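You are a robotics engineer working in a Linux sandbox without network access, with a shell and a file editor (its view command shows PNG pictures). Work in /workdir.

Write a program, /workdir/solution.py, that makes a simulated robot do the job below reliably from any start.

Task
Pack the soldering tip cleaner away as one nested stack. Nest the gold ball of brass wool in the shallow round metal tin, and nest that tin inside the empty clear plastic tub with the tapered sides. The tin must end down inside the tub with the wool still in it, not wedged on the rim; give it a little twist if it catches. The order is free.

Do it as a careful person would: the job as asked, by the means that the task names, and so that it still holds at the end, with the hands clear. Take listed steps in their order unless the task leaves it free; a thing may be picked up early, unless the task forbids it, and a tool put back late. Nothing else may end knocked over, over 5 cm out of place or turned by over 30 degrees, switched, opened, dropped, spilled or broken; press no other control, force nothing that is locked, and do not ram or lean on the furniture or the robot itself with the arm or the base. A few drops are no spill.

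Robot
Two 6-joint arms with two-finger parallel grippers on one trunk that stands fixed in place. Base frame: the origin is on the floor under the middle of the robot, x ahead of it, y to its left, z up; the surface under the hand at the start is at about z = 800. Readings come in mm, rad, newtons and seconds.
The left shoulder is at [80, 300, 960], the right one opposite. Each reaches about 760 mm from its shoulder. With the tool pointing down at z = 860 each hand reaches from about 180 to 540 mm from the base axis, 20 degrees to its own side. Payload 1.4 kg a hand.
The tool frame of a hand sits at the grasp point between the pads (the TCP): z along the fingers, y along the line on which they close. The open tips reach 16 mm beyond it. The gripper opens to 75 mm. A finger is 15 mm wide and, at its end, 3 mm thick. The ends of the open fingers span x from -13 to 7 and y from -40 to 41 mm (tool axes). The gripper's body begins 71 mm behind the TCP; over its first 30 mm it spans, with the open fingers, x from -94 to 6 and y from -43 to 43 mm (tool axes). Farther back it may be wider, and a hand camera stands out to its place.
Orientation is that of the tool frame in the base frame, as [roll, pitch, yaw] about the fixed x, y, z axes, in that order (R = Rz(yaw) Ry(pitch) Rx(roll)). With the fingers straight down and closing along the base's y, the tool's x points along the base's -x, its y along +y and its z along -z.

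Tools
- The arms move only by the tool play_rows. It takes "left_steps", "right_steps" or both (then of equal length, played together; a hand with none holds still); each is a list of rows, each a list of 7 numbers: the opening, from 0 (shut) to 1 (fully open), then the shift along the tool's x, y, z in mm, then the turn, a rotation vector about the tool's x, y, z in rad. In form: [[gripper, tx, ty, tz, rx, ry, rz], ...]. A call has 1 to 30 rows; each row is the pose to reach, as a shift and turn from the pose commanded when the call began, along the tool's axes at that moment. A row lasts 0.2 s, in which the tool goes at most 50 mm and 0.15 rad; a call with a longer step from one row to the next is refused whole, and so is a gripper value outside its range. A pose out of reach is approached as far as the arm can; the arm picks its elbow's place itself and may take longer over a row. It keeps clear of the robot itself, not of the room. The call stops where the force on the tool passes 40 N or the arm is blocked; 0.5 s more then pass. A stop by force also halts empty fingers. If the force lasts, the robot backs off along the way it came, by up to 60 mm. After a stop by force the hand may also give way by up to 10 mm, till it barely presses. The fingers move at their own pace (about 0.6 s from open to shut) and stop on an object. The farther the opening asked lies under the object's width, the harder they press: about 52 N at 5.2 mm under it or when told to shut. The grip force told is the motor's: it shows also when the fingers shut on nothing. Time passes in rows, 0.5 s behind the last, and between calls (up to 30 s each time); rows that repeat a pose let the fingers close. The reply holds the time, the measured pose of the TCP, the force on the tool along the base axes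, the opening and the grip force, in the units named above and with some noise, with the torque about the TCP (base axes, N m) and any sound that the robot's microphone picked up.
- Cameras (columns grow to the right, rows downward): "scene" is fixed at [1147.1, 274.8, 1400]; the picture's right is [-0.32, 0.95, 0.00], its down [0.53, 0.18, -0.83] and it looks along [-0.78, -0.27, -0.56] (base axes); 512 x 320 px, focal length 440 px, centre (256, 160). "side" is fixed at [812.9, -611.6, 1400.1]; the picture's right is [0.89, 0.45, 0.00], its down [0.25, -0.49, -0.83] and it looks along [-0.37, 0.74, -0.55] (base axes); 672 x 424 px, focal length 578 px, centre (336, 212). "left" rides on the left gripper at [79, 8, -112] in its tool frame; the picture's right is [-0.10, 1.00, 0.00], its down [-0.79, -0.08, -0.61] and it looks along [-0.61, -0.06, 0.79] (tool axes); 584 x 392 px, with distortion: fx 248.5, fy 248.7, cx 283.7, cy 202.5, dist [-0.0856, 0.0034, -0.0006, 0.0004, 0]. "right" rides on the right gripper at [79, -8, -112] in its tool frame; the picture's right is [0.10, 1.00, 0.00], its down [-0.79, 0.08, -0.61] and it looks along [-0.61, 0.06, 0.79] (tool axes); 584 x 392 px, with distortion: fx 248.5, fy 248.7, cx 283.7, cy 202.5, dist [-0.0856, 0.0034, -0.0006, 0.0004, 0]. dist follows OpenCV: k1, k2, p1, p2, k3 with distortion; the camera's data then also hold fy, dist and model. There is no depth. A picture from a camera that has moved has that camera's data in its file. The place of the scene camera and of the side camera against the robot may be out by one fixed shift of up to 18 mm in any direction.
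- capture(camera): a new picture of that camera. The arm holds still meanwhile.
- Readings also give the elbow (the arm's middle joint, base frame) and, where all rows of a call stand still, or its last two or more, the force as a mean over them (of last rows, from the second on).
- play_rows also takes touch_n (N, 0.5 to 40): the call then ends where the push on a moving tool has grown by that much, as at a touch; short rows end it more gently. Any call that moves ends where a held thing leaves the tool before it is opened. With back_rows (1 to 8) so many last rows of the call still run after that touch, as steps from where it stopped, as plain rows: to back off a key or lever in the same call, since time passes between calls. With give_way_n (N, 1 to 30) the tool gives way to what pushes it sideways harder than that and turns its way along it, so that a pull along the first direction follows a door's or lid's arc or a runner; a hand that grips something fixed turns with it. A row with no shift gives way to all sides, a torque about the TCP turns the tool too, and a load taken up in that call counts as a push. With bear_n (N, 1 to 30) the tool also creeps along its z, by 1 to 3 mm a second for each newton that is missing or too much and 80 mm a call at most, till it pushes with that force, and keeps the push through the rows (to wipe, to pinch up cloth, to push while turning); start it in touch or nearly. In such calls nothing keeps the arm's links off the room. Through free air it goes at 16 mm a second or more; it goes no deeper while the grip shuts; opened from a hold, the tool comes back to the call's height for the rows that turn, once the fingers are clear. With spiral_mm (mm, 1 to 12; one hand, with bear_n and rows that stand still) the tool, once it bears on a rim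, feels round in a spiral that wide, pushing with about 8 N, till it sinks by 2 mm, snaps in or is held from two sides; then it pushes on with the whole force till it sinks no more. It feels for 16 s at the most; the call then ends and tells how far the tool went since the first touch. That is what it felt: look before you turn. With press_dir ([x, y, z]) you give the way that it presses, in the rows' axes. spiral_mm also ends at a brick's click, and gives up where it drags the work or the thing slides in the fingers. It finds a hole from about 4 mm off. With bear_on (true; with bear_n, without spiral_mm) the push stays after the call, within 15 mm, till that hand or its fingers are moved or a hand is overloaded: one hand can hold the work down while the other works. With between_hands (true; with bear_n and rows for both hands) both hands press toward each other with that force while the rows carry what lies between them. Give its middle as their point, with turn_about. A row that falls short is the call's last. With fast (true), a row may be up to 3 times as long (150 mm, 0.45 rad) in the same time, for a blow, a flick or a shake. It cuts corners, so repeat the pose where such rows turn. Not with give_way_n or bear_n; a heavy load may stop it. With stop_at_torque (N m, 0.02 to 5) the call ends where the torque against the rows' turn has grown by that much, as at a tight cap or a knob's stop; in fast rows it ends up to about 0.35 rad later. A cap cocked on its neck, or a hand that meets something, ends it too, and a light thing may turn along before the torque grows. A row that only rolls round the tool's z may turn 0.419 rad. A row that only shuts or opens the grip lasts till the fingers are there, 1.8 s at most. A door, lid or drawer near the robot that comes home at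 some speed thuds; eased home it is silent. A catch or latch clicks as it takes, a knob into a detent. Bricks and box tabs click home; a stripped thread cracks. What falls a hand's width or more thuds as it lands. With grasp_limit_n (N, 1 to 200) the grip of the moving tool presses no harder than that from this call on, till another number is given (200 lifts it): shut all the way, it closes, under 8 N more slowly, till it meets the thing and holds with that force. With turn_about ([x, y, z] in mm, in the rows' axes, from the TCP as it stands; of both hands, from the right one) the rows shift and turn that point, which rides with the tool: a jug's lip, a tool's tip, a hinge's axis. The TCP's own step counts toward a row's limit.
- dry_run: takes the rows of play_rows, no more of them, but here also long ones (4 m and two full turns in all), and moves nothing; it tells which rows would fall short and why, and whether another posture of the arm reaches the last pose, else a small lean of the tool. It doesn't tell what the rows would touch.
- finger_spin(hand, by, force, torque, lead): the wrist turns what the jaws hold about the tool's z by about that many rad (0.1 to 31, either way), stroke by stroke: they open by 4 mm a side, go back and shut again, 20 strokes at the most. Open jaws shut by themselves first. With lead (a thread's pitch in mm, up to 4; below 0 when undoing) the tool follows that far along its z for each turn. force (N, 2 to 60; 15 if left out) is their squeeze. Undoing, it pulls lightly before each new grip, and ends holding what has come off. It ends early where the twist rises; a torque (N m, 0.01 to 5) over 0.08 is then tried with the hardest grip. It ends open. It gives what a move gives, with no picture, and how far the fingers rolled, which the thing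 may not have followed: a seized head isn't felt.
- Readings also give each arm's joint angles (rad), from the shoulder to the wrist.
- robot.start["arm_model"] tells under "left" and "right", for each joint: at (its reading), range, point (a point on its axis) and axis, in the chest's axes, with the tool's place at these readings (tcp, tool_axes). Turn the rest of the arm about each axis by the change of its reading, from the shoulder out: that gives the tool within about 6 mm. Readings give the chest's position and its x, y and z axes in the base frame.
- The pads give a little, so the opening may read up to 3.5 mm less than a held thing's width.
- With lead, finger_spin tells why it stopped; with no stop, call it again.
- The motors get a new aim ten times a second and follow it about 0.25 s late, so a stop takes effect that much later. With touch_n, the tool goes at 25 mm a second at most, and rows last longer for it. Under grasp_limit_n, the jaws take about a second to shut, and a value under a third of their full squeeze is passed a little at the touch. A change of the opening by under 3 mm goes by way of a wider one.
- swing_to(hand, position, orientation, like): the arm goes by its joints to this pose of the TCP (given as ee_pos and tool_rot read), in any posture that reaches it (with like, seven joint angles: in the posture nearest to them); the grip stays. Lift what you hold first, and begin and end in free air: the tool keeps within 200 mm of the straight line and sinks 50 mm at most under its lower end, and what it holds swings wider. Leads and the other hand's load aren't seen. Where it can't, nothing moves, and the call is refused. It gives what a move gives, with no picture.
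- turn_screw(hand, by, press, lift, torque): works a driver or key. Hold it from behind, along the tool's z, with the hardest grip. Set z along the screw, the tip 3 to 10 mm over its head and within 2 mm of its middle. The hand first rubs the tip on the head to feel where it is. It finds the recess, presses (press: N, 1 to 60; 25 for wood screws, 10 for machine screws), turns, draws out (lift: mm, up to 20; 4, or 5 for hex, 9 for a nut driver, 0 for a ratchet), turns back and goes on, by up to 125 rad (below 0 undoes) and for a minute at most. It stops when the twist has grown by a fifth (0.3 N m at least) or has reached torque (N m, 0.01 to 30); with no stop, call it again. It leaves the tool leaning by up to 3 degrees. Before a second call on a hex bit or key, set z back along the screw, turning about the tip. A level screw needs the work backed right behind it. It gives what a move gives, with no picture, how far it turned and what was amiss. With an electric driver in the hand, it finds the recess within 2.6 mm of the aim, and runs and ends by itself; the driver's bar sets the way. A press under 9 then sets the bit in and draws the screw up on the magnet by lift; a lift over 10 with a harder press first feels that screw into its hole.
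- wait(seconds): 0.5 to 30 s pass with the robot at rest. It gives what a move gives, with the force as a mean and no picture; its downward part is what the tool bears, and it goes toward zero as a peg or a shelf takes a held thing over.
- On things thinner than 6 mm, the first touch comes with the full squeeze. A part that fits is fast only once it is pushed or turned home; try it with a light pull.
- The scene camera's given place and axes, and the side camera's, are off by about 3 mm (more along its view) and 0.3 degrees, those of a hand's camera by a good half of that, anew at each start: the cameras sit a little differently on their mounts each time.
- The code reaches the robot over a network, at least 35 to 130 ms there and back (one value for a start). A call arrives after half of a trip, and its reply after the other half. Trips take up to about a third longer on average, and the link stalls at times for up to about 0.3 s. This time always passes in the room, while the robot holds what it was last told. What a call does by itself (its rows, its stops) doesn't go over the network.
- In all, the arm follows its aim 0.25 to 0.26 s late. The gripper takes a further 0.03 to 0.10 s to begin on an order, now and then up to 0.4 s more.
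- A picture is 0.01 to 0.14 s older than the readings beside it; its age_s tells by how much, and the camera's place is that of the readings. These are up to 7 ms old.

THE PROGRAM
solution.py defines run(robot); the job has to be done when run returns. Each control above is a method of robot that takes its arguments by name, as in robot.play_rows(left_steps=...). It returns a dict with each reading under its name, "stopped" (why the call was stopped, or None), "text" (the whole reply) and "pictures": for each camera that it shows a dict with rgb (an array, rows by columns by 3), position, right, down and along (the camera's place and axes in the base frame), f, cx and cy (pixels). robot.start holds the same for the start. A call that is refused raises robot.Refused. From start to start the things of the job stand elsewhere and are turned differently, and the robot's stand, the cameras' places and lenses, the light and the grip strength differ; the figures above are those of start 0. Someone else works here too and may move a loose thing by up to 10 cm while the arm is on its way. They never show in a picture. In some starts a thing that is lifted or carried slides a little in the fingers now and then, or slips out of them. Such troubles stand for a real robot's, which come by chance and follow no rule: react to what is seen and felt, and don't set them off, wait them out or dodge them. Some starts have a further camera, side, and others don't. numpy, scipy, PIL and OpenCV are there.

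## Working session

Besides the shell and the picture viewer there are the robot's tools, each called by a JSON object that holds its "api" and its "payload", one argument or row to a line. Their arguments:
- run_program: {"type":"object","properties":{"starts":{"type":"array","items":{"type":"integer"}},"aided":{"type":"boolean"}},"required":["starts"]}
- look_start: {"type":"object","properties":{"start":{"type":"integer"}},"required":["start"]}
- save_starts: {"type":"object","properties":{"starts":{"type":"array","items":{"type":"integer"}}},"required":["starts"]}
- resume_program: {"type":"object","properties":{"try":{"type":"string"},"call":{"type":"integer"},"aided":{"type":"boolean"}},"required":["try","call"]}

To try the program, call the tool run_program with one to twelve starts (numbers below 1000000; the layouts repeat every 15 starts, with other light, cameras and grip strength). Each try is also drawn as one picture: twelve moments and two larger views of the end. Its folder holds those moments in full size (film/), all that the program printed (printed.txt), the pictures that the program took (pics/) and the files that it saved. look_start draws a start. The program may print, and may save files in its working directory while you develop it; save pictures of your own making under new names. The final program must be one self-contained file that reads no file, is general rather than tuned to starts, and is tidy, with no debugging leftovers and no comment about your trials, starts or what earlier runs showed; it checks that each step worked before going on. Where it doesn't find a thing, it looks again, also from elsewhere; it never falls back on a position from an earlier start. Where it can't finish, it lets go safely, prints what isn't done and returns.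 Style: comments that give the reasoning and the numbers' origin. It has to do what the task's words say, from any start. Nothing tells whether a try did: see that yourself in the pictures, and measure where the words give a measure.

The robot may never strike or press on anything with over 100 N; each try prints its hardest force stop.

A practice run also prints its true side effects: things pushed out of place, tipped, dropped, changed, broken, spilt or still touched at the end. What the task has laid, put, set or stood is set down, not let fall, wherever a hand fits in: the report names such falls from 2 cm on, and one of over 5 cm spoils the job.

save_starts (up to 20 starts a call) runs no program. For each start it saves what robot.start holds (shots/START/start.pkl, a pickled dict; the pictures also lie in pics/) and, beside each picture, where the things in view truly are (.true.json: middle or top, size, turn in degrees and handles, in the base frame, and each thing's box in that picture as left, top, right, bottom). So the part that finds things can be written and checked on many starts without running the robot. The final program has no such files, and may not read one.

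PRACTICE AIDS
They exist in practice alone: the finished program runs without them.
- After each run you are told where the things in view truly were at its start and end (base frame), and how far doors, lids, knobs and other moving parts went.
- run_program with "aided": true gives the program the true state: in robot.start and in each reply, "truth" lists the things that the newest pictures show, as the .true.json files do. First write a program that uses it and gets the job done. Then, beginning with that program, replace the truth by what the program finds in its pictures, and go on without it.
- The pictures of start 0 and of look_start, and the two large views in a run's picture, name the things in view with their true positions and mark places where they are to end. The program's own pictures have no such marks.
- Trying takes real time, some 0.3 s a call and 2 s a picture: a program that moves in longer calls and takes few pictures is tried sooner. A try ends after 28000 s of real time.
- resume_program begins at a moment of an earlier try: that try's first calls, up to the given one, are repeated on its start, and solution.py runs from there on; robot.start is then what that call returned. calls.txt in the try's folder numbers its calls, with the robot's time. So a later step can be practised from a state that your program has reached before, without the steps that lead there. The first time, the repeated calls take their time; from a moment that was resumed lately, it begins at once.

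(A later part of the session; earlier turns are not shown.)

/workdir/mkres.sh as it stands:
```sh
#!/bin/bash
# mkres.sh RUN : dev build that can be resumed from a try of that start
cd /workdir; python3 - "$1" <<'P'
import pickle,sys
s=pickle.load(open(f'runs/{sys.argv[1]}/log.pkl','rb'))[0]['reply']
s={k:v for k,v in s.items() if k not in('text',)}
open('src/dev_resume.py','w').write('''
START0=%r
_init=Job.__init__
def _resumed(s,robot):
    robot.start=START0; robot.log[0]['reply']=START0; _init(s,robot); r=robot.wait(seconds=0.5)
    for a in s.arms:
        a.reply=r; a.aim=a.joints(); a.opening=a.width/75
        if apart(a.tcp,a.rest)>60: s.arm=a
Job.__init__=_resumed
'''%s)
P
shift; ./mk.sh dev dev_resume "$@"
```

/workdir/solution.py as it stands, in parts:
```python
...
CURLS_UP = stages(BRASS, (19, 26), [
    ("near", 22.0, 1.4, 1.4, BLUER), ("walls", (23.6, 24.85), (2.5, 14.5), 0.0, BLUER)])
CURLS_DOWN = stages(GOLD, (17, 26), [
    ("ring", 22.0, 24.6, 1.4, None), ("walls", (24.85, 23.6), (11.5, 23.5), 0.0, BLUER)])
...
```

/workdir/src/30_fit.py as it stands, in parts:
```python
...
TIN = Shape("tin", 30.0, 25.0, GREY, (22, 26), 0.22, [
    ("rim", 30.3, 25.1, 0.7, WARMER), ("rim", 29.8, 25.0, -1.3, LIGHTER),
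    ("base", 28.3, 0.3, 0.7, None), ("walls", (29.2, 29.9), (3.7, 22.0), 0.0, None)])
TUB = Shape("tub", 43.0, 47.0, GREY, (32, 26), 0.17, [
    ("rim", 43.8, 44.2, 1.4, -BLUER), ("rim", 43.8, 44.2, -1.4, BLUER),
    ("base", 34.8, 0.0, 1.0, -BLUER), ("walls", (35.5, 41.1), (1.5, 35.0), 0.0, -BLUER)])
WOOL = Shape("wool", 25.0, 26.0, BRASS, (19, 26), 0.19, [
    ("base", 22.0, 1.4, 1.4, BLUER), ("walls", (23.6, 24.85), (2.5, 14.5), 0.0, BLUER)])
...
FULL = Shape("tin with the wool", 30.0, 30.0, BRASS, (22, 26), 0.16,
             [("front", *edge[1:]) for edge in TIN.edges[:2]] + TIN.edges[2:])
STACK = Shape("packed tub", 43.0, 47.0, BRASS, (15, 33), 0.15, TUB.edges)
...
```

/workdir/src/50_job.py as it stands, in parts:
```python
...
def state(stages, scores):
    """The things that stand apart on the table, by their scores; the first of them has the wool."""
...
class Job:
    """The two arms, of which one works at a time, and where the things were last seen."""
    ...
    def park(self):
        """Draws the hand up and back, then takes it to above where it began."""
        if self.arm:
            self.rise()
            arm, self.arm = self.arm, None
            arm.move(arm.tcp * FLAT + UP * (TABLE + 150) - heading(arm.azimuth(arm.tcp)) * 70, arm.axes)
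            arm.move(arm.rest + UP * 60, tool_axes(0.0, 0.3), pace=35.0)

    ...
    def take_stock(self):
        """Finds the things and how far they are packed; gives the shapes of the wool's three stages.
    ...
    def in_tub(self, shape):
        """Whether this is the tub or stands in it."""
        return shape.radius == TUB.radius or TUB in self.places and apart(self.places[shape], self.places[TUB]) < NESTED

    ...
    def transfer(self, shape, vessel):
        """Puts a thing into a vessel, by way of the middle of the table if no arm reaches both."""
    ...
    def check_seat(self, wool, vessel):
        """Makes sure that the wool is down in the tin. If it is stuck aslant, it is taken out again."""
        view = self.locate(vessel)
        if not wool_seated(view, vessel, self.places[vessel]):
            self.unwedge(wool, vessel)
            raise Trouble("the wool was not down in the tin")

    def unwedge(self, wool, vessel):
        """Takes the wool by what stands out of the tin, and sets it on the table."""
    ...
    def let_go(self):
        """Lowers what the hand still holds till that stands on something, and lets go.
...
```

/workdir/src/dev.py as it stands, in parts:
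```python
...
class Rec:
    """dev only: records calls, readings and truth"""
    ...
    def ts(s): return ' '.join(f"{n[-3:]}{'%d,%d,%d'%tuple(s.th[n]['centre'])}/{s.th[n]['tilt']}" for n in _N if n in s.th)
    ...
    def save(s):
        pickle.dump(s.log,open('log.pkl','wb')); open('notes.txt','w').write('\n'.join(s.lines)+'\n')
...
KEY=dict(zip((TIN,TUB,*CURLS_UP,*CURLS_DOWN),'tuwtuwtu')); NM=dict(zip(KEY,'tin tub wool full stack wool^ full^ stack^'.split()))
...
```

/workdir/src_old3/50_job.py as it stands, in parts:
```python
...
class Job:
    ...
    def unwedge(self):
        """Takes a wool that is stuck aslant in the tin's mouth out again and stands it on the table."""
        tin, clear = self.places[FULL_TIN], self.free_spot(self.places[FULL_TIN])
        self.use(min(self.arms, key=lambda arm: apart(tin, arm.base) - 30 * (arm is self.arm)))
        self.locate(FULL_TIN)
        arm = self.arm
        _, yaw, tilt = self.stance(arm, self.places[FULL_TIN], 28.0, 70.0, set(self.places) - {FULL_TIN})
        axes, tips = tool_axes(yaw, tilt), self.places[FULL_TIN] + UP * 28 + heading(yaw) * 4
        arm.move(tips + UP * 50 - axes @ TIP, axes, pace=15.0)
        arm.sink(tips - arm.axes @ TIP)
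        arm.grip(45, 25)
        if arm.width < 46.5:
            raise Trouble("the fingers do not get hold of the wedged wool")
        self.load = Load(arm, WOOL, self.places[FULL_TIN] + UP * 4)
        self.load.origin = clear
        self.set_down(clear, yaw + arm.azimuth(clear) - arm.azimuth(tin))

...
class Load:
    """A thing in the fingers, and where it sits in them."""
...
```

```bash
cd /workdir && cat src/40_arm.py src/45_load.py
```

```text
# -------------------------------------------------------------------------------------------- arms

OPEN = 75.0


class Arm:
    """One arm: kinematics, moves that allow for the joints' friction, and its camera.

    `aim` holds the commanded joint angles and `way` the sense in which each joint last turned.
    Poses are true ones, as the mount has them, unless they are called read.
    """

    BASE, SHOULDER, ELBOW, WRIST = range(4)
    # How far each joint's command must lead it to overcome its friction; taken on the low side,
    # as a step that falls short does less harm than one that overshoots.
    BAND = np.array([1.9, 13.0, 8.0, 4.5, 3.0, 4.0]) * 1e-3
    # In free air the hand sticks for 10 mm of command at most, and trails its command by up to 25.
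    # The arm gives by 0.3 N a millimetre, so these limits press with under 10 N.
    STALL, PRESS = 14.0, 36.0

    def __init__(self, robot, side):
        self.robot, self.side, self.reply = robot, side, robot.start
        model = robot.start["arm_model"][side]
        self.used = [i for i, (low, high) in enumerate(model["range"]) if high > low]
        chest = np.array(robot.start["chest position"], float)
        self.home = np.array(model["at"])[self.used]
        self.limits = np.array(model["range"])[self.used]
        self.limits[self.ELBOW, 0] = 0.3  # Keeps the elbow from passing through straight.
        self.points = np.array(model["point"])[self.used] + chest
        self.hinges = unit(np.array(model["axis"])[self.used])
        self.model_tcp = np.array(model["tcp"]) + chest
        self.model_axes = Rotation.from_matrix(np.array(model["tool_axes"]).T).as_matrix()
        self.aim, self.way = self.joints(), np.zeros(6)
        self.opening = 1.0
        self.mount = Mount(self.read_axes)
        self.rest = self.tcp
        self.base = self.points[0] * FLAT

    @property
    def read_tcp(self):
        return np.array(self.reply[self.side + "_ee_pos"], float)

    @property
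    def read_axes(self):
        return Rotation.from_euler("xyz", self.reply[self.side + "_tool_rot"]).as_matrix()

    @property
    def tcp(self):
        return self.mount.true_pose(self.read_tcp, self.read_axes)[0]

    @property
    def axes(self):
        return self.mount.true_pose(self.read_tcp, self.read_axes)[1]

    @property
    def width(self):
        return self.reply[self.side + "_gripper_width"]

    def azimuth(self, point):
        return np.arctan2(*(point - self.base)[1::-1])

    def forward(self, q):
        """Read TCP, tool axes and Jacobian at these joint angles."""
        rot, shift, hinges, points = np.eye(3), np.zeros(3), [], []
        for point, hinge, angle in zip(self.points, self.hinges, q - self.home):
            points.append(rot @ point + shift)
            hinges.append(rot @ hinge)
            rot = rot @ turn(hinge * angle)
            shift = points[-1] - rot @ point
        tcp = rot @ self.model_tcp + shift
        return tcp, rot @ self.model_axes, np.c_[np.cross(hinges, tcp - np.array(points)), hinges].T

    def inverse(self, tcp, axes, q):
        """Joint angles for a read pose, sought from q by damped Newton steps, and whether they reach it."""
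        weight = np.array([1, 1, 1, 200, 200, 200.0])  # A turn counts by the hand's length.
        for _ in range(40):
            p, rot, jac = self.forward(q)
            miss = np.r_[tcp - p, turn_vector(axes @ rot.T)] * weight
            if np.abs(miss).max() < 0.01:
                return q, True
            jac = jac * weight[:, None]
            step = np.linalg.solve(jac.T @ jac + 4 * np.eye(6), jac.T @ miss)
            q = np.clip(q + step * min(1, 0.4 / np.abs(step).max()), *self.limits.T)
        return q, False

    def joints(self):
        """The joint angles that give the read pose, which is finer than the joints' own readings."""
        read = np.array(self.reply[self.side + "_joint angles"])[self.used]
        return self.inverse(self.read_tcp, self.read_axes, read)[0]

    def follow(self, path):
        """Plays joint-space waypoints. A joint that turns back is first led across its dead band."""
        q, aims = self.joints(), [self.aim]
        lead = self.aim - q
        for goal in path:
            way = np.where(np.abs(goal - q) > 0.0005, np.sign(goal - q), self.way)
            lead = np.where(way != self.way, way * self.BAND, lead)
            q, self.way = goal, way
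            step = q + lead - aims[-1]
            shift, swing = np.linalg.norm((self.forward(q)[2] @ step).reshape(2, 3), axis=1)
            # Within a row's 50 mm and 0.15 rad; a joint that turns faster leaves the hand swaying.
            parts = int(max(shift / 45, swing / 0.13, np.abs(step).max() / 0.1)) + 1
            aims += list(np.linspace(aims[-1], q + lead, parts + 1)[1:])
        for first in range(1, len(aims), 29):
            self.play(aims[first:first + 29])

    def play(self, aims):
        """One call, with a row for each set of joint angles and one more to come to rest."""
        base, base_axes, _ = self.forward(self.aim)
        rows = [[float(v) for v in (self.opening, *base_axes.T @ (tcp - base), *turn_vector(base_axes.T @ axes))]
                for tcp, axes, _ in map(self.forward, aims + aims[-1:])]
        self.reply = self.robot.play_rows(**{self.side + "_steps": rows})
        self.aim = aims[-1]
        if self.reply["stopped"]:  # The command is then set to the measured pose.
            self.aim, self.way = self.joints(), np.zeros(6)
            raise Trouble(f"the {self.side} arm was stopped: {self.reply['stopped']}")

    def move(self, tcp, axes, pace=25.0):
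        """Straight to a pose at `pace` mm a row; False if the way leaves the arm's reach."""
        start, start_axes = self.tcp, self.axes
        q = first = self.joints()
        swing = turn_vector(axes @ start_axes.T)
        count = int(max(np.linalg.norm(tcp - start) / pace, np.linalg.norm(swing) / 0.09)) + 1
        path = []
        for share in np.arange(1, count + 1) / count:
            pose = self.mount.read_pose(start + (tcp - start) * share, turn(swing * share) @ start_axes)
            q, reached = self.inverse(*pose, q)
            if not reached:
                break
            path.append(q)
        if path:
            self.follow(path)
            # A joint that has turned by more than its band now rests at that band's edge.
            q = self.joints()
            self.aim = np.where(np.abs(q - first) > 0.02, q + self.way * self.BAND, self.aim)
        return len(path) == count

    def nudge(self, shift, rising=False):
        """Shifts the TCP by base, shoulder and wrist alone, the shoulder going one way only.

        Near full stretch a millimetre through the elbow needs a large counter-turn of the
        shoulder, whose dead band then throws the hand up or down by a centimetre. A turn of base
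        or wrist that is worth under a millimetre is left out: it would only make them hunt.
        """
        q, joints = self.joints(), [self.BASE, self.SHOULDER, self.WRIST]
        step = np.zeros(6)
        for _ in range(3):
            p, _, jac = self.forward(q + step)
            step[joints] += np.linalg.solve(jac[:3, joints], self.read_tcp + shift - p)
        step[self.SHOULDER] *= (step[self.SHOULDER] * jac[2, self.SHOULDER] > 0) == rising
        step[self.BASE] *= abs(step[self.BASE]) > 0.0012
        step[self.WRIST] *= abs(step[self.WRIST]) > 0.005
        count = int(np.linalg.norm(shift) / 8) + 1
        if step.any():
            self.follow([q + step * (k + 1) / count for k in range(count)])

    def lift(self, height):
        """Straight up till the TCP is at this height."""
        for _ in range(4):
            if self.tcp[2] < height - 2:
                self.nudge(UP * (height - self.tcp[2]), rising=True)

    def sink(self, goal, within=1.2):
        """Down to the goal in short steps, centring on the way; False if the hand is held up.

        The force reading is too coarse for so light a touch, so a touch is told by the hand no
        longer following. Once level with the goal, it has four more steps to centre itself.
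        """
        level = stalled = 0
        for _ in range(60):
            tcp = self.tcp
            miss = goal - tcp
            if level or miss[2] > -1.0:
                level += 1
                if apart(goal, tcp) < within or level > 4:
                    return True
            if stalled > self.STALL or self.read_tcp[2] - self.forward(self.aim)[0][2] > self.PRESS:
                break
            down = 0.0 if level else np.clip(-miss[2] / 2.5, 2.0, 5.0)
            self.nudge(np.clip(0.8 * miss * FLAT, -2.5, 2.5) - UP * down)
            stalled = stalled + down if tcp[2] - self.tcp[2] < 1.0 else 0
        return False

    def grip(self, width, force=None):
        """Sets the opening; three rows give the fingers their 0.6 s."""
        self.opening = float(np.clip(width / OPEN, 0, 1))
        options = {} if force is None else {"grasp_limit_n": force}
        self.reply = self.robot.play_rows(**{self.side + "_steps": [[self.opening] + [0.0] * 6] * 3}, **options)

    def look(self):
        view = View(self.robot.capture(camera=self.side)["pictures"][self.side], self.read_tcp, self.read_axes)
        view.carry(self.tcp, self.axes)
        view.hide_hand(self.tcp, self.axes, self.width)
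        return view


class Load:
    """A thing in the fingers, and where it sits in them."""

    SLIDE = 25  # How far a slide is sought, in pixels: the whole length of the grip.

    def __init__(self, arm, shape, foot, origin):
        self.arm, self.shape, self.origin = arm, shape, origin
        self.tool, self.width = arm.axes, arm.width
        self.yaw = np.arctan2(self.tool[1, 2], self.tool[0, 2])
        self.offset, self.axis = self.tool.T @ (foot - arm.tcp), self.tool.T @ UP
        self.pixel = self.patch = None

    @property
    def foot(self):
        return self.arm.tcp + self.arm.axes @ self.offset

    def held(self):
        """The fingers are still told to shut, so they close in as soon as the thing has gone."""
        return abs(self.arm.width - self.width) < 3

    def face(self, view):
        """The wool's upper front edge in the picture: its pixel, and the pixels to a millimetre downward."""
        point = self.foot + UP * (self.shape.height - 5) + unit((view.place - self.foot) * FLAT) * 22
        pixel = view.project(point)
        return np.round(pixel).astype(int), view.project(point - UP) - pixel

    def measure(self, view, foot, reach, depth):
        """Fits the seat to the outline, and keeps the face's look to tell later slides by."""
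        arm = self.arm
        foot, axis, _ = fit(view, self.shape, foot, arm.axes @ self.axis, reach=reach, depth=depth)
        self.offset, self.axis = arm.axes.T @ (foot - arm.tcp), arm.axes.T @ axis
        self.pixel = self.face(view)[0]
        self.patch = view.patch(self.pixel, 30, 11)

    def look(self):
        """Gives a view with the load masked out, and measures the seat again if the load has slid.

        The outline is not fitted anew each time: over a vessel, that one's rim would draw it astray.
        """
        arm = self.arm
        view = arm.look()
        if not self.held():
            raise Trouble(f"the {self.shape.name} has slipped out of the fingers")
        if self.patch is not None:
            around = view.patch(self.pixel, 30 + self.SLIDE, 11 + self.SLIDE)
            _, worth, _, corner = cv2.minMaxLoc(cv2.matchTemplate(around, self.patch, cv2.TM_CCOEFF_NORMED))
            down = self.face(view)[1]
            slide = (np.array(corner) - self.SLIDE) @ down / (down @ down)
            if worth < 0.45:  # Changing glints alone leave a correlation of two thirds.
                self.measure(view, self.foot, 10.0, 0.5)
            elif abs(slide) > 1:
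                self.measure(view, self.foot - UP * slide, 2.0, 0.5)
        view.hide_thing(self.shape, self.foot, arm.axes @ self.axis)
        return view

    def sink(self, foot, within):
        return self.arm.sink(foot - self.arm.axes @ self.offset, within)

    def twist(self, angle):
        """Turns the load about its own upright axis."""
        axes = turn(UP * angle) @ self.arm.axes
        self.arm.move(self.foot - axes @ self.offset, axes)
```

```bash
cd /workdir && cat src/50_job.py src/dev.py
```

```text
# ----------------------------------------------------------------------------------------- the job

TIP = np.array([6.0, 0.0, 16.0])  # Between the lowest corners of the leaning fingers, in tool axes.
# The fingertips go halfway down a thing: the pads then span its widest part, and the tin hangs
# far enough below them to be let go low in the tub.
GRIP_HEIGHT = 13.0
SQUEEZE = 25.0  # N, half the full grip: ample for a few tens of grams, and gentle on a thin tin.
# More upright, the camera no longer sees under the load; flatter, its housing meets the table.
STEEPEST, FLATTEST = np.radians(30), np.radians(58)
# The outer faces of the open fingers and the lower edges of the camera's housing, in tool axes.
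HAND = np.array([(6, y * (41 + 0.2 * s), 16 - s) for s in (0, 15, 30, 45, 60) for y in (-1, 1)]
                + [(x, y, z) for x, z in ((92, -105), (100, -130)) for y in (-35, 0, 35)])
# Survey poses: radius and inward azimuth about the shoulder, height over the table, inward yaw, lean.
# They lie up to 130 mm apart, along all three axes, which is what calibrating the mount needs.
SURVEY = [(367, 0.19, 190, 0.3, 0.62), (444, 0.39, 190, 0.45, 0.65),
          (471, 0.30, 140, 0.45, 0.8), (444, 0.135, 150, 0.5, 0.82)]
# The part of the table that is searched, as middle and half sizes: from where the survey's sight
# begins to the end of the reach. The hand hangs 3 mm under its reading, so things seem that high.
FIELD = np.array([610.0, 0.0, TABLE + 3]), (190, 330)
NESTED = 20.0  # Things whose feet are nearer than this stand one in the other.
ATTEMPTS = 12


def state(stages, scores):
    """The things that stand apart on the table, by their scores; the first of them has the wool."""
    wool, full, stack = stages
    if scores[stack] > 0.11:  # Wool at that height within a tub's outline; nothing else scores 0.08.
        return (stack,)
    if scores[full] > 0.35 * (scores[wool] + scores[TIN]):  # A full tin scores 0.7 of either part.
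        return full, TUB
    return wool, TIN, TUB


class Job:
    """The two arms, of which one works at a time, and where the things were last seen."""

    def __init__(self, robot):
        self.arms = [Arm(robot, side) for side in ("right", "left")]
        self.arm = self.load = None
        self.places, self.views = {}, []
        self.setbacks = 0

    # Moving about

    def use(self, arm):
        """Makes this the working arm; the other one goes back to its own side first."""
        if self.arm is not arm:
            self.park()
        self.arm = arm
        if not arm.mount.known:
            self.survey()

    def rise(self):
        """Up till the fingertips and the camera are well over the tub's 47 mm."""
        self.arm.lift(TABLE + 90)

    def park(self):
        """Draws the hand up and back, then takes it to above where it began."""
        if self.arm:
            self.rise()
            arm, self.arm = self.arm, None
            arm.move(arm.tcp * FLAT + UP * (TABLE + 150) - heading(arm.azimuth(arm.tcp)) * 70, arm.axes)
            arm.move(arm.rest + UP * 60, tool_axes(0.0, 0.3), pace=35.0)

    # Looking

    def look(self):
        return self.load.look() if self.load else self.arm.look()

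    def look_from(self, radius, azimuth, height, yaw, tilt):
        arm = self.arm
        self.rise()
        arm.move(arm.base + heading(azimuth) * radius + UP * (TABLE + height), tool_axes(yaw, tilt), pace=35.0)
        return self.look()

    def survey(self):
        """Views of the whole field, each time from a little elsewhere; they also calibrate the hand."""
        arm = self.arm
        inward = -np.sign(arm.base[1])
        swing = (0.0, 0.15, -0.15)[self.setbacks % 3]
        self.views = [self.look_from(radius, inward * (azimuth + swing), height, inward * (yaw + swing), tilt)
                      for radius, azimuth, height, yaw, tilt in SURVEY]
        arm.mount.calibrate(self.views)

    def take_stock(self):
        """Finds the things and how far they are packed; gives the shapes of the wool's three stages.

        The second arm looks too where the first leaves a doubt. From this far off a thing scores a
        little less, and each is looked at more closely before it is touched.
        """
        scores, feet = {}, {}
        for arm in sorted(self.arms, key=lambda arm: arm is not self.arm):
            known = arm.mount.known
            self.use(arm)
            if known:
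                self.survey()
            for shape in (TIN, TUB, *CURLS_UP, *CURLS_DOWN):
                score, foot = search(self.views, shape, *FIELD)
                if score >= scores.get(shape, 0.0):
                    scores[shape], feet[shape] = score, foot
            trust = {shape: min(1.0, score / (0.9 * shape.enough)) for shape, score in scores.items()}
            stages = max(CURLS_UP, CURLS_DOWN, key=lambda stages: trust[state(stages, scores)[0]])
            self.places = {shape: feet[shape] for shape in state(stages, scores)}
            if all(trust[shape] == 1.0 for shape in self.places):
                break
        return stages

    def locate(self, shape):
        """Looks at a thing from 80 mm before it and 140 mm up, if need be also from either side."""
        arm, place = self.arm, self.places[shape]
        azimuth, radius = arm.azimuth(place), np.clip(apart(place, arm.base) - 80, 330, 560)
        for aside in (0.0, 0.12, -0.12):
            view = self.look_from(radius, azimuth + aside, 140, azimuth - 1.5 * aside, 0.7)
            foot = spot(view, shape, place, 18.0)
            if foot is not None:
                self.places[shape] = foot
                return view
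        raise Trouble(f"the {shape.name} is out of sight")

    def follow(self, shape):
        """Brings a thing's place up to date; gives its shift, endless if the hand had to step back for it."""
        foot = spot(self.look(), shape, self.places[shape], 11.0)
        if foot is None:
            self.locate(shape)
            return np.inf
        shift = apart(foot, self.places[shape])
        self.places[shape] = foot
        return shift

    # Planning

    @staticmethod
    def least_tilt(arm, tip, yaw):
        """The most upright lean with which this arm's fingertips reach a point.

        Near straight the elbow makes the hand wander by a centimetre, so it stays bent by 1.1 rad;
        only as the lean runs out may it stretch to 0.7.
        """
        def reaches(tilt):
            axes = tool_axes(yaw, tilt)
            q, reached = arm.inverse(*arm.mount.read_pose(tip - axes @ TIP, axes), arm.home)
            return reached and q[arm.ELBOW] > np.interp(np.degrees(tilt), (42, 50, 58), (1.1, 0.9, 0.7))

        low, high = STEEPEST, FLATTEST + 0.25
        for _ in range(7):
            middle = (low + high) / 2
            low, high = (low, middle) if reaches(middle) else (middle, high)
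        return high

    def stance(self, arm, foot, low, high):
        """Cost, yaw and lean for fingertips between two heights over a foot.

        The hand comes straight from the shoulder unless it then has under 5 mm of room beside another
        thing of the job; a millimetre of that costs as much as 2 degrees of lean. After repeated
        setbacks it tries coming from one side.
        """
        others = [(shape, place) for shape, place in self.places.items() if apart(place, foot) > NESTED]
        favourite = (0.0, 0.0, 0.4, -0.4)[self.setbacks % 4]
        options = []
        for skew in sorted((0.0, 0.2, -0.2, 0.4, -0.4, 0.7, -0.7, 1.0, -1.0), key=lambda s: abs(s - favourite)):
            yaw = arm.azimuth(foot) + skew
            tilt = self.least_tilt(arm, foot + UP * high, yaw)
            hand = foot + UP * low + (HAND - TIP) @ tool_axes(yaw, tilt).T
            room = min([5.0] + [apart(point, place) - shape.radius for shape, place in others for point in hand
                                if point[2] < place[2] + shape.height + 4])
            options.append((tilt + (5 - room) * 0.03 + (tilt > FLATTEST), yaw, tilt))
            if room == 5 and tilt < FLATTEST:
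                break
        return min(options)

    def plan(self, arm, shape, goal, rim):
        """Cost, the yaws at both ends and the one lean that keeps the load level; None out of reach."""
        start = self.stance(arm, self.places[shape], GRIP_HEIGHT, GRIP_HEIGHT + 25)
        end = self.stance(arm, goal, max(GRIP_HEIGHT, rim - 15), GRIP_HEIGHT + rim + 22)
        tilt = max(start[2], end[2])
        return (max(start[0], end[0]), start[1], end[1], tilt) if tilt < FLATTEST else None

    def free_spot(self, near):
        """A bare place on the table, a hand's width from the other things, that both arms reach with ease."""
        feet = grid(np.arange(500.0, 650, 12), np.arange(-120.0, 121, 12), [FIELD[0][2]])
        fits = np.all([apart(feet, arm.base) < 635 for arm in self.arms]
                      + [apart(feet, place) > shape.radius + 60 for shape, place in self.places.items()], 0)
        if not fits.any():
            raise Trouble("there is no room to set anything down")
        feet = feet[fits]
        return feet[np.argmax(bareness(self.views, feet) - apart(feet, near) / 1500)]

    def in_tub(self, shape):
        """Whether this is the tub or stands in it."""
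        return shape.radius == TUB.radius or TUB in self.places and apart(self.places[shape], self.places[TUB]) < NESTED

    # Handling

    def pick(self, shape, yaw, tilt):
        """Comes down on a thing in stages, with a look at each, and takes it across its diameter.

        From one look to the next a thing seems to shift by 10 mm at most, and by less once the hand
        only sinks. The open fingers have 7 mm to spare on either side of the tin.
        """
        arm = self.arm
        axes, tips = tool_axes(yaw, tilt), UP * GRIP_HEIGHT + heading(yaw)
        arm.grip(OPEN)
        for back, up in ((15, 65), (2, 35)):
            arm.move(self.places[shape] + tips + UP * up - heading(yaw) * back - axes @ TIP, axes, pace=15.0)
            if self.follow(shape) > 15:
                raise Trouble(f"the {shape.name} has been moved")
        for up in (19, 1, 1, 1):  # The last step tends to end a millimetre low.
            goal = self.places[shape] + tips + UP * up - arm.axes @ TIP
            if arm.tcp[2] < goal[2] - 3:
                arm.lift(goal[2] + 8)
            if not arm.sink(goal, within=2.0):
                raise Trouble(f"the hand met something on its way down to the {shape.name}")
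            if self.follow(shape) > 7:
                raise Trouble(f"the {shape.name} has been moved")
            miss = self.places[shape] + tips - arm.tcp - arm.axes @ TIP
            if abs(miss[2]) < 3.5 and apart(miss, 0) < 5:
                break
        arm.grip(0, SQUEEZE)
        if abs(arm.width - (2 * shape.radius - 1)) > 3:  # The pads give by about a millimetre.
            raise Trouble(f"the fingers closed to {arm.width:.0f} mm, not on the {shape.name}")
        foot = self.places.pop(shape)
        self.load = Load(arm, shape, foot, foot)
        self.load.measure(arm.look(), foot, 10.0, 2.0)

    def carry(self, goal, yaw):
        """Up, then level to above the goal, over the tin's height or, if that is near, the tub's.

        The 22 mm of clearance are twice what the hand may sag on the way.
        """
        arm, load = self.arm, self.load
        path = np.linspace(load.foot, goal, 20)
        top = max([TIN.height] + [shape.height for shape, at in self.places.items() if apart(path, at).min() < 100])
        foot = goal + UP * (top + 22)
        arm.lift(arm.tcp[2] + foot[2] - load.foot[2])
        axes = turn(UP * (yaw - load.yaw)) @ load.tool
        if not arm.move(foot - axes @ load.offset, axes, pace=12.0):
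            raise Trouble(f"the {arm.side} arm cannot carry the {load.shape.name} that far")

    def aim(self, vessel, yaw, ahead):
        """Brings the load to 7 mm over the vessel's rim, where a last look must find the vessel unmoved.

        It goes up and comes anew if it is far off, touches, or would have to go sideways at the rim.
        """
        load, centred, clear = self.load, False, True
        self.carry(self.places[vessel], yaw)
        for _ in range(8):
            shift = self.follow(vessel)
            goal = self.places[vessel] + heading(yaw) * ahead + UP * (vessel.height + 7)
            if not clear or apart(load.foot, goal) > (4 if load.foot[2] < goal[2] - 6 else 15):
                centred, clear = False, True
                self.carry(self.places[vessel], yaw)
            elif centred and shift < 2.5:
                load.sink(goal, within=1.2)
                return
            else:
                centred = clear = load.sink(goal, within=2.0)
        raise Trouble(f"the {load.shape.name} does not come to rest over the {vessel.name}")

    def lower_into(self, vessel, yaw):
        """Lowers the load as far as the fingers can go with it; 6 mm past the rim it is surely in.

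        A camera judges distance worst, so further goes are aimed nearer and farther. In the tub the
        load goes 3 mm beyond the middle, to leave room for the fingers that lean over the near rim.
        """
        arm, load = self.arm, self.load
        for ahead in np.array([0.0, -3.5, 3.5]) + 3.0 * (vessel is TUB):
            self.aim(vessel, yaw, ahead)
            floor, tips = self.places[vessel] + heading(yaw) * ahead, (arm.tcp + arm.axes @ TIP - load.foot)[2]
            if vessel is TUB:
                # The fingers widen backward: at this depth, less with more lean, they near the tub's rim.
                depth = 30.5 - 0.38 * np.degrees(np.arccos(-arm.axes[2, 2]))
                height, twists = max(5.0, vessel.height - depth - tips), (0.0, 0.12, -0.12)
            else:
                # There is no room for the fingers beside the wool, so they stop 4 mm over the tin's rim.
                height, twists = np.clip(vessel.height + 4 - tips, 12.0, 18.0), (0.0,)
            for twist in twists:
                if twist:
                    load.twist(twist)
                if load.sink(floor + UP * height, within=3.0) or load.foot[2] < floor[2] + vessel.height - 6:
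                    return
        raise Trouble(f"the {load.shape.name} does not go into the {vessel.name}")

    def release(self, vessel):
        """Lets go inside a vessel, and leaves it only when the fingers are felt to be free.

        In the tub they have room to open by 2 mm a side. They are free if they open fully, or if they
        can then close past the load's width; else they hold it again and try a little higher.
        """
        arm, width = self.arm, self.arm.width
        for _ in range(6):
            arm.grip(max(width + 4.5, 60.0) if self.in_tub(vessel) else OPEN)
            if arm.width > OPEN - 3:
                break
            arm.grip(width - 3.5, 2 * SQUEEZE)
            if arm.width < width - 2.5:
                break
            arm.lift(arm.tcp[2] + 5)
        else:
            raise Trouble(f"the fingers are jammed in the {vessel.name}")
        self.load = None
        self.rise()
        arm.grip(OPEN)

    def set_down(self, foot, yaw):
        """Lowers the load till it stands on the table, and lets go."""
        if apart(self.load.foot, foot) > 8:
            self.carry(foot, yaw)
        self.load.sink(foot - UP * 3, within=5.0)
        self.places[self.load.shape], self.load = foot, None
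        self.arm.grip(OPEN)
        self.rise()

    def fetch(self, shape, vessel, place=None):
        """Picks a thing up with the arm that best reaches both it and the vessel, or else the place.

        Gives the yaw for the far end, or None if neither arm can do it.
        """
        def plan(arm):
            return self.plan(arm, shape, *((self.places[vessel], vessel.height) if vessel else (place, 0.0)))

        for arm in sorted(filter(plan, self.arms), key=plan):
            self.use(arm)
            for thing in filter(None, (vessel, shape)):
                self.locate(thing)
            if plan(arm):
                _, yaw, far_yaw, tilt = plan(arm)
                self.pick(shape, yaw, tilt)
                return far_yaw
        return None

    def transfer(self, shape, vessel):
        """Puts a thing into a vessel, by way of the middle of the table if no arm reaches both."""
        yaw = self.fetch(shape, vessel)
        if yaw is None:
            halfway = self.free_spot(self.places[shape])
            yaw = self.fetch(shape, None, halfway)
            if yaw is not None:
                self.set_down(halfway, yaw)
                yaw = self.fetch(shape, vessel)
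        if yaw is None:
            raise Trouble(f"the {shape.name} or the {vessel.name} is out of reach")
        self.lower_into(vessel, yaw)
        self.release(vessel)

    # Checking and putting right

    def check_seat(self, wool, vessel):
        """Makes sure that the wool is down in the tin. If it is stuck aslant, it is taken out again."""
        view = self.locate(vessel)
        if not wool_seated(view, vessel, self.places[vessel]):
            self.unwedge(wool, vessel)
            raise Trouble("the wool was not down in the tin")

    def unwedge(self, wool, vessel):
        """Takes the wool by what stands out of the tin, and sets it on the table."""
        clear = self.free_spot(self.places[vessel])
        self.use(min(self.arms, key=lambda arm: apart(self.places[vessel], arm.base) - 30 * (arm is self.arm)))
        self.locate(vessel)
        arm, foot, height = self.arm, self.places[vessel], vessel.patch[1] + 2
        _, yaw, tilt = self.stance(arm, foot, height, height + 42)
        axes, tips = tool_axes(yaw, tilt), foot + UP * height + heading(yaw) * 4
        arm.grip(66.0 if self.in_tub(vessel) else OPEN)
        arm.move(tips + UP * 50 - axes @ TIP, axes, pace=15.0)
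        arm.sink(tips - arm.axes @ TIP)
        arm.grip(2 * wool.radius - 5, SQUEEZE)  # No farther, so as not to pinch the tin's rim instead.
        if abs(arm.width - 2 * wool.radius) > 3.5:
            raise Trouble("the fingers do not get hold of the wedged wool")
        # Aslant, its lowest edge lies 24 mm under the fingertips.
        self.load = Load(arm, wool, foot + UP * (height - 24), clear)
        self.set_down(clear, yaw + arm.azimuth(clear) - arm.azimuth(foot))

    def recover(self):
        """Leaves the hand empty and clear of the table; a load goes back where it came from."""
        load = self.load
        if load and load.held():
            taken = any(apart(load.origin, place) < shape.radius + 45 for shape, place in self.places.items())
            self.set_down(self.free_spot(load.origin) if taken else load.origin, load.yaw)
        self.let_go()

    def let_go(self):
        """Lowers what the hand still holds till that stands on something, and lets go.

        The fingers open fully only once they are up, as they may be inside the tub.
        """
        if self.load and self.load.held():
            self.load.sink(self.load.foot * FLAT + UP * TABLE, within=10.0)
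        self.load = None
        if self.arm:
            self.arm.grip(self.arm.width + 6)
            self.rise()
            self.arm.grip(OPEN)

    def work(self):
        """Does whatever is still to do; raises Trouble unless the stack is then seen to be complete.

        The wool goes first: in the open the fingers have more room at the tin than inside the tub.
        """
        wool, full, stack = self.take_stock()
        if wool in self.places:
            self.transfer(wool, TIN)
            self.places[full] = self.places.pop(TIN)
        if full in self.places:
            if not self.in_tub(full):
                self.check_seat(wool, full)
                self.transfer(full, TUB)
            self.places = {stack: self.places[TUB]}
        self.check_seat(wool, stack)


def attempt(robot, *steps):
    """Runs the steps in turn; gives the trouble that ended them, or None."""
    try:
        for step in steps:
            step()
    except (Trouble, robot.Refused) as trouble:
        return trouble
    return None


def run(robot):
    job = Job(robot)
    for setbacks in range(ATTEMPTS):
        job.setbacks = setbacks
        trouble = attempt(robot, job.work)
        if trouble is None:
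            break
        if attempt(robot, job.recover):
            attempt(robot, job.let_go)
    attempt(robot, job.let_go, job.park)
    if trouble:
        print(f"Not done: the wool, tin and tub are not one stack, as {trouble}.")
    else:
        print("The wool is in the tin, and the tin is in the tub.")

import pickle, sys as _sys
class Rec:
    """dev only: records calls, readings and truth"""
    def __init__(s, robot):
        s.r=robot; s.start=robot.start; s.Refused=robot.Refused; s.log=[]; s.th={}; s.lines=[]; s.note('start',{},robot.start)
    def note(s,name,kw,r):
        t=r.get('truth') or []
        if isinstance(t,dict): t=t['things']
        for x in t: s.th[x['name']]=x
        if name=='start': r={k:v for k,v in r.items() if k!='pictures'}
        s.log.append(dict(name=name,kw=kw,tag=_where(),reply={k:v for k,v in r.items() if k!='truth'},truth={k:dict(v) for k,v in s.th.items() if k in _N}))
    def __getattr__(s,name):
        def f(**kw):
            r=getattr(s.r,name)(**kw); s.note(name,kw,r); return r
        return f
    def T(s,n): return np.array(s.th[_N['wtu'.index(n)]]['centre'],float)
    def ts(s): return ' '.join(f"{n[-3:]}{'%d,%d,%d'%tuple(s.th[n]['centre'])}/{s.th[n]['tilt']}" for n in _N if n in s.th)
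    def say(s,*a): s.lines.append(' '.join(str(x) for x in (len(s.log)-1,*a)))
    def save(s):
        pickle.dump(s.log,open('log.pkl','wb')); open('notes.txt','w').write('\n'.join(s.lines)+'\n')
_N=('brass wool','tip cleaner tin','plastic tub')
def _where():
    f=_sys._getframe(1)
    while f:
        if f.f_code.co_name in('survey','locate','pick','aim','lower_into','release','set_down','recover','park','work','unwedge','let_go'): return f.f_code.co_name
        f=f.f_back
    return ''
KEY=dict(zip((TIN,TUB,*CURLS_UP,*CURLS_DOWN),'tuwtuwtu')); NM=dict(zip(KEY,'tin tub wool full stack wool^ full^ stack^'.split()))
def _err(sh,f):
    k=KEY[sh]
    return (f-R.T(k)-{'w':-13,'t':-12.4,'u':-23.6}[k]*UP).round(1) if _N['wtu'.index(k)] in R.th else f.round()
def _wrap(o,name,after):
    g=o[name] if isinstance(o,dict) else getattr(o,name)
    def f(*a,**k):
        r=g(*a,**k); after(r,*a,**k); return r
    o.__setitem__(name,f) if isinstance(o,dict) else setattr(o,name,f)
def _looked(v,s):
    v.entry=R.log[-1]; v.entry.update(view=dict(place=v.place.copy(),axes=v.axes.copy()),tcp=s.tcp,tool=s.axes,width=s.width,error=s.mount.error)
def _cal(r,m,views):
    R.say('mount',np.degrees(m.error).round(1))
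    for v in views:
        tool=v.axes@v.seat[1].T; v.entry.update(view=dict(place=v.place.copy(),axes=v.axes.copy()),tool=tool,tcp=v.place-tool@v.seat[0])
def _seat(s):
    d=s.arm.tcp+s.arm.axes@TIP-s.foot; return 'tips up %.1f fwd %.1f lat %.1f w %.1f'%(d[2],d@unit(s.arm.axes[:,2]*FLAT),d@s.arm.axes[:,1],s.arm.width)
_wrap(Arm,'look',_looked); _wrap(Mount,'calibrate',_cal)
_wrap(globals(),'fit',lambda r,v,sh,*a,**k:R.say('   fit',_where(),NM[sh],_err(sh,r[0]),np.degrees(r[1][:2]).round(1),round(r[2],2),round(float(likeness(v,sh,r[0][None],1.0)[0]),2)))
_wrap(globals(),'search',lambda r,vs,sh,*a:R.say('  search',len(vs),NM[sh],round(r[0],2),_err(sh,r[1])))
_wrap(globals(),'wool_seated',lambda r,*a:R.say('seated',r,R.ts()))
_wrap(Job,'pick',lambda r,s,sh,yaw,tilt:R.say('PICKED',NM[sh],s.arm.side,'tilt',round(np.degrees(tilt)),'skew %.1f'%(yaw-s.arm.azimuth(s.arm.tcp)),_seat(s.load),R.ts()))
_wrap(Job,'aim',lambda r,s,*a:R.say('aimed',_seat(s.load),R.ts()))
_wrap(Load,'sink',lambda r,s,foot,within:R.say('sunk',r,(s.foot-foot).round(1),R.ts()))
_wrap(Job,'release',lambda r,s,*a:R.say('RELEASED',R.ts()))
_wrap(Job,'take_stock',lambda r,s:R.say('STOCK',[NM[k] for k in s.places]))
_wrap(Job,'set_down',lambda r,s,*a:R.say('SET DOWN',R.ts()))
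_mt=cv2.matchTemplate
def _match(*a):
    m=_mt(*a); _,w,_,c=cv2.minMaxLoc(m); R.say('   match %.2f'%w,np.array(c)-25); return m
cv2.matchTemplate=_match
def _trouble(s,*a): Exception.__init__(s,*a); R.say('TROUBLE',_where(),a[0][:90],R.ts()); print('T:',a[0][:70])
Trouble.__init__=_trouble
_run=run
def run(robot):
    global R
    R=Rec(robot)
    try: _run(R)
    finally: R.say('END',R.ts()); R.save()
```

```bash
cd /workdir && ls runs | tr '\n' ' '; echo; ls runs/028_start15 runs/028_start15/pics | head -40 | tr '\n' ' '; echo; cat dat.py t32.py mkset.py; cat src/exp_drop.py
```

```text
002_start0 003_start0 004_start0 005_start0 006_start12 007_start0 007_start21 007_start37 008_start13 009_start13 010_start1 010_start3 010_start5 011_start1 011_start3 011_start6 012_start1 013_start1 013_start2 013_start3 013_start5 014_start3 014_start5 015_start5 016_start5 017_start1 017_start3 018_start0 018_start1 018_start2 018_start4 018_start5 018_start6 019_start0 020_start0 021_start1 022_start0 022_start1 022_start4 022_start5 023_start10 023_start11 023_start12 023_start13 023_start14 023_start2 023_start3 023_start6 023_start7 023_start8 023_start9 024_start3 025_start3 026_start5 027_start45 027_start46 027_start47 027_start48 027_start49 027_start50 027_start51 027_start52 028_start15 028_start16 028_start19 028_start21 028_start23 028_start24 028_start25 028_start26 028_start29 
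runs/028_start15: calls.txt film film.png log.pkl notes.txt pics printed.txt solution.py  runs/028_start15/pics: 000_left.json 000_left.png 000_right.json 000_right.png 000_scene.json 000_scene.png 000_side.json 000_side.png 003_right.json 003_right.png 006_right.json 006_right.png 008_right.json 008_right.png 010_right.json 010_right.png 013_right.json 013_right.png 015_right.json 015_right.png 019_right.json 019_right.png 021_right.json 021_right.png 029_right.json 029_right.png 037_right.json 037_right.png 040_right.json 
import pickle,sys,glob,numpy as np,time,os
np.set_printoptions(linewidth=200,suppress=True,precision=1)
exec(''.join(open(f).read() for f in sorted(glob.glob('/workdir/src/[0-9]*.py'))))
NAMES={'w':'brass wool','t':'tip cleaner tin','u':'plastic tub'}
def views(run,tags=None):
    L=pickle.load(open(run+'/log.pkl','rb')); out=[]
    for i,e in enumerate(L):
        if e['name']=='capture' and 'view' in e and (tags is None or e['tag'] in tags):
            h=e['kw']['camera']; v=View(e['reply']['pictures'][h],e['tcp'],e['tool']); v.place,v.axes=e['view']['place'],e['view']['axes']
            v.tag,v.tcp,v.tool,v.side,v.width,v.i,v.run=e['tag'],e['tcp'],e['tool'],h,e['width'],i,run
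            v.T={k:np.array(e['truth'][n]['centre'],float) for k,n in NAMES.items() if n in e['truth']}
            v.tilt={k:e['truth'][n]['tilt'] for k,n in NAMES.items() if n in e['truth']}
            v.hide_hand(v.tcp,v.tool,v.width); out.append(v)
    return out
def crop(v,P,r,size=400,curves=(),gamma=0.7,pts=()):
    c=v.project(P); d=(P-v.place)@v.axes[:,2]; h=r*v.focal[0]/d; s=size/(2*h)
    M=np.array([[-s,0,size/2+s*c[0]],[0,-s,size/2+s*c[1]]])
    im=cv2.warpAffine((255*(v.rgb[:,:,::-1]/255.)**gamma).astype(np.uint8),M,(size,size),flags=cv2.INTER_CUBIC)
    for cu,col in curves:
        for u in v.project(cu)@M[:,:2].T+M[:,2]:
            if np.abs(u).max()<5000: cv2.circle(im,(int(round(u[0])),int(round(u[1]))),1,col,-1)
    for cu,col in pts:
        for u in cu@M[:,:2].T+M[:,2]:
            if np.abs(u).max()<5000: cv2.circle(im,(int(round(u[0])),int(round(u[1]))),1,col,-1)
    cv2.putText(im,v.run.split('_')[-1][5:]+' '+v.tag,(3,14),0,0.5,(0,255,255),1)
    return im
def tile(ims,cols,out='/workdir/v/a.png'):
    ims=list(ims)
    while len(ims)%cols: ims.append(np.zeros_like(ims[0]))
    cv2.imwrite(out,np.vstack([np.hstack(ims[j:j+cols]) for j in range(0,len(ims),cols)]))
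FULL_TIN=FULL
SH={'w':WOOL,'t':TIN,'u':TUB}
def foot(v,k): return v.T[k]+{'w':-13,'t':-12.4,'u':-23.6}[k]*UP
def show(v,k,f,a,r=None,size=380):
    sh=SH[k]; p,w,l,i=outline(v,sh,f[None],a[None],3)
    p=p.reshape(-1,2); ok=sample(v.free,p[None])[0,:,0]>.9
    return crop(v,f+a*sh.height/2,r or sh.radius*1.45,size,pts=[(p[ok],(0,255,0)),(p[~ok],(0,0,255))])
from dat import *
D=pickle.load(open('set1.pkl','rb'))
odd=lambda d:max(d['tilt'].values())>10 or d['T']['t'][2]>820
k=sys.argv[1]; ims=[]
for d in [d for d in D if odd(d)]:
    b=[e for e in D if e['run']==d['run'] and e['side']==d['side']][0]
    if b is d or odd(b): continue
    for v,w in zip(d['views'],b['views']): mark_changes(v,w)
    t0=time.time(); L=LOOSE_WOOL if k=='w' else LOOSE_TIN
    s,m,a=find_loose(d['views'],L,*FIELD,70)
    print(d['run'][4:],d['side'][0],'tilt',d['tilt'][k],'z',d['T'][k][2],'-> %.2f'%s,(m-d['T'][k]).round(),'tilt %.0f az %.0f'%(np.degrees(np.arccos(a[2])),np.degrees(np.arctan2(a[1],a[0]))),'%.0fs'%(time.time()-t0),flush=True)
    for v in d['views']: v.cache={}
# gathers surveys (4 views) of all logged runs into a dataset
from dat import *
out=[]
for run in sys.argv[2:]:
    try: V=views(run)
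    except Exception as e: print(run,e); continue
    L=pickle.load(open(run+'/log.pkl','rb'))
    S=[v for v in V if v.tag=='survey']; seen=set()
    for k in range(0,len(S)-3,4):
        G=S[k:k+4]
        if len({v.side for v in G})>1 or len(G[-1].T)<3: continue
        T=G[-1].T; key=(G[0].side,)+tuple(np.round(np.r_[T['w'],T['t'],T['u']]/4))
        if key in seen: continue
        seen.add(key); out.append(dict(run=run[5:],i=G[0].i,side=G[0].side,views=G,T=T,tilt=G[-1].tilt,truth=L[G[-1].i]['truth']))
pickle.dump(out,open(sys.argv[1],'wb')); print(len(out))
for d in out:
    if max(d['tilt'].values())>10 or d['T']['t'][2]>820: print(d['run'],d['i'],d['side'],{k:(d['T'][k].round().tolist(),d['tilt'][k]) for k in 'wt'})
print(out[0]['truth']['brass wool'])

import random as _random
class _Done(Exception): pass
_aim0=Job.aim
def _odd():
    w,t,u=(R.T(k) for k in 'wtu'); tw,tt=(R.th[n]['tilt'] for n in _N[:2])
    return tw>12 or tt>12 or t[2]>818 or (w[2]>815 and apart(w,t)>6) or w[2]>823
def _aim(s,vessel,yaw,ahead):
    if (vessel is TIN)!=(s.mode=='w') or s.drops>=4: return _aim0(s,vessel,yaw,ahead)
    s.drops+=1
    goal=s.places[vessel]; d=_random.uniform(*(DW if vessel is TIN else DT))
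    s.carry(goal+unit((s.load.foot-goal)*FLAT)*d,yaw); s.arm.look()
    d=apart(R.T(s.mode),R.T('t' if vessel is TIN else 'u')); z=R.T(s.mode)[2]
    s.arm.grip(s.arm.width+6); s.load=None; s.let_go(); s.survey()
    print('DROP',s.mode,'d %.0f z %.0f'%(d,z),R.ts()); R.say('DROP',s.mode,'d %.0f z %.0f'%(d,z),R.ts())
    if _odd():
        for k in range(2):
            if k: 
                other=[a for a in s.arms if a is not s.arm][0]; known=other.mount.known; s.use(other)
                if known: s.survey()
            for p in [R.T('w')]+([R.T('t')] if apart(R.T('w'),R.T('t'))>70 and s.mode=='t' else []):
                arm=s.arm; az,rad=arm.azimuth(p),np.clip(apart(p,arm.base)-80,330,560)
                for aside in (0.0,0.15,-0.15): s.look_from(rad,az+aside,150,az-1.5*aside,0.7)
        raise _Done()
    raise Trouble('dropped')
Job.aim=_aim
_init1=Job.__init__
def _init2(s,robot):
    _init1(s,robot); s.drops=0; s.mode=MODE
Job.__init__=_init2
_run1=run
def run(robot):
    try: _run1(robot)
    except _Done: pass
MODE='t'; DW=(10,46); DT=(16,66)
```

View /workdir/start0/pics/000_scene.png

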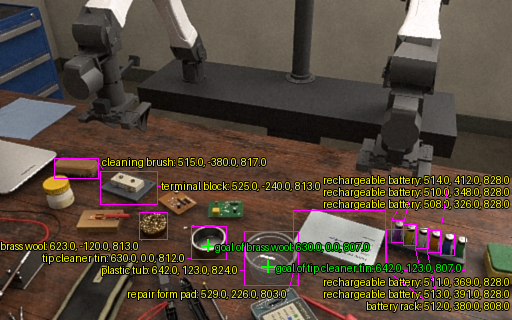

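```bash
cd /workdir && python3 - <<'P'
import re
s=open('src/50_job.py').read()
s=s.replace('''def state(stages, scores):
    """The things that stand apart on the table, by their scores; the first of them has the wool."""
    wool, full, stack = stages
    if scores[stack] > 0.11:  # Wool at that height within a tub's outline; nothing else scores 0.08.
        return (stack,)
    if scores[full] > 0.35 * (scores[wool] + scores[TIN]):  # A full tin scores 0.7 of either part.
        return full, TUB
    return wool, TIN, TUB
''','''def state(scores):
    """The things that stand apart on the table, by their scores."""
    if scores[STACK] > 0.11:  # Wool at that height within a tub's outline; nothing else scores 0.08.
        return (STACK,)
    if scores[FULL] > 0.35 * (scores[WOOL] + scores[TIN]):  # A full tin scores 0.7 of either part.
        return FULL, TUB
    return WOOL, TIN, TUB
''')
s=s.replace("for shape in (TIN, TUB, *CURLS_UP, *CURLS_DOWN):","for shape in (WOOL, TIN, TUB, FULL, STACK):")
s=s.replace('''            trust = {shape: min(1.0, score / (0.9 * shape.enough)) for shape, score in scores.items()}
            stages = max(CURLS_UP, CURLS_DOWN, key=lambda stages: trust[state(stages, scores)[0]])
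            self.places = {shape: feet[shape] for shape in state(stages, scores)}
            if all(trust[shape] == 1.0 for shape in self.places):
                break
        return stages
''','''            self.places = {shape: feet[shape] for shape in state(scores)}
            if all(scores[shape] > 0.9 * shape.enough for shape in self.places):
                break
''')
s=s.replace("Finds the things and how far they are packed; gives the shapes of the wool's three stages.","Finds the things and how far they are packed.")
s=s.replace("def check_seat(self, wool, vessel)","def check_seat(self, vessel)").replace("self.unwedge(wool, vessel)","self.unwedge(vessel)").replace("def unwedge(self, wool, vessel)","def unwedge(self, vessel)")
s=s.replace("2 * wool.radius","2 * WOOL.radius").replace("Load(arm, wool,","Load(arm, WOOL,")
s=s.replace('''        wool, full, stack = self.take_stock()
        if wool in self.places:
            self.transfer(wool, TIN)
            self.places[full] = self.places.pop(TIN)
        if full in self.places:
            if not self.in_tub(full):
                self.check_seat(wool, full)
                self.transfer(full, TUB)
            self.places = {stack: self.places[TUB]}
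        self.check_seat(wool, stack)
''','''        self.take_stock()
        if WOOL in self.places:
            self.transfer(WOOL, TIN)
            self.places[FULL] = self.places.pop(TIN)
        if FULL in self.places:
            if not self.in_tub(FULL):
                self.check_seat(FULL)
                self.transfer(FULL, TUB)
            self.places = {STACK: self.places[TUB]}
        self.check_seat(STACK)
''')
open('src/50_job.py','w').write(s)
d=open('src/dev.py').read()
d=d.replace("KEY=dict(zip((TIN,TUB,*CURLS_UP,*CURLS_DOWN),'tuwtuwtu')); NM=dict(zip(KEY,'tin tub wool full stack wool^ full^ stack^'.split()))","KEY=dict(zip((TIN,TUB,WOOL,FULL,STACK),'tuwtu')); NM=dict(zip(KEY,'tin tub wool full stack'.split()))")
open('src/dev.py','w').write(d)
P
cat > src/exp9.py <<'P'

def run(robot):
    global R
    R=Rec(robot)
    job=Job(R)
    job.let_go(); job.park()
    for cam in ('scene','side'):
        try: R.capture(camera=cam)
        except R.Refused as e: print(e)
    print(R.ts()); R.save()
P
for r in 028_start15 028_start16 028_start19 028_start21 028_start23 028_start24 028_start25 028_start29 027_start47 027_start52; do echo $r $(grep "DROP\|TROUBLE" runs/$r/notes.txt | tail -n 2 | cut -c1-130); done; head -c 600 runs/028_start15/calls.txt; ./mkres.sh 028_start15 exp9
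```

```text
028_start15 93 TROUBLE lower_into the left arm was stopped: stopped in row 9 (left hand): the held thing left the tool; the ool626,0,817/0 ti 147 DROP t d 29 z 874 ool630,97,864/0 tin629,97,860/0 tub642,123,824/0
028_start16 108 DROP t d 49 z 879 ool608,47,813/180 tin608,48,817/180 tub642,173,824/0
028_start19 124 DROP t d 43 z 886 ool564,19,825/40 tin627,91,830/90 tub647,174,824/0
028_start21 106 DROP t d 64 z 892 ool682,-24,813/180 tin682,52,830/90 tub692,123,824/0
028_start23 106 DROP t d 45 z 890 ool613,3,813/180 tin613,3,817/180 tub642,126,824/0
028_start24 106 DROP t d 28 z 878 ool633,146,864/0 tin633,146,860/0 tub642,173,824/0
028_start25 105 TROUBLE lower_into dropped ool624,101,817/0 tin624,101,812/0 tub692,123,824/0 157 DROP t d 63 z 878 ool590,140,816/160 tin676,91,812/0 tub756,62,824/0
028_start29 111 DROP t d 33 z 883 ool602,8,813/180 tin686,54,830/90 tub640,172,824/0
027_start47 311 TROUBLE locate the wool is out of sight ool614,-143,813/180 tin630,-50,812/0 tub642,73,824/0 338 TROUBLE pick the wool has been moved ool614,-143,813/180 tin630,-50,812/0 tub642,73,824/0
027_start52 385 TROUBLE locate the tin with the wool is out of sight ool635,143,864/0 tin635,142,860/0 tub642,173,824/0 411 TROUBLE locate the tin with the wool is out of sight ool635,143,864/0 tin635,142,860/0 tub642,173,824/0
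1 1.0 s play_rows
2 3.4 s play_rows
3 3.5 s capture
4 5.2 s play_rows
5 5.3 s capture
6 7.3 s play_rows
7 7.4 s capture
8 8.8 s play_rows
9 8.9 s capture
10 26.9 s play_rows
11 27.0 s capture
12 29.1 s play_rows
13 29.2 s capture
14 30.6 s play_rows
15 32.4 s play_rows
16 32.5 s capture
17 34.1 s play_rows
18 34.2 s capture
19 35.4 s play_rows
20 36.4 s play_rows
21 37.4 s play_rows
22 38.4 s play_rows
23 39.4 s play_rows
24 40.4 s play_rows
25 40.5 s capture
26 41.7 s play_rows
27 42.7 s play_rows
28 43.7 s play_rows
29 44.8 s play_rows
30 45.8 s play_rows
31 46.8 s play_rows
32 46.9 s captur
```

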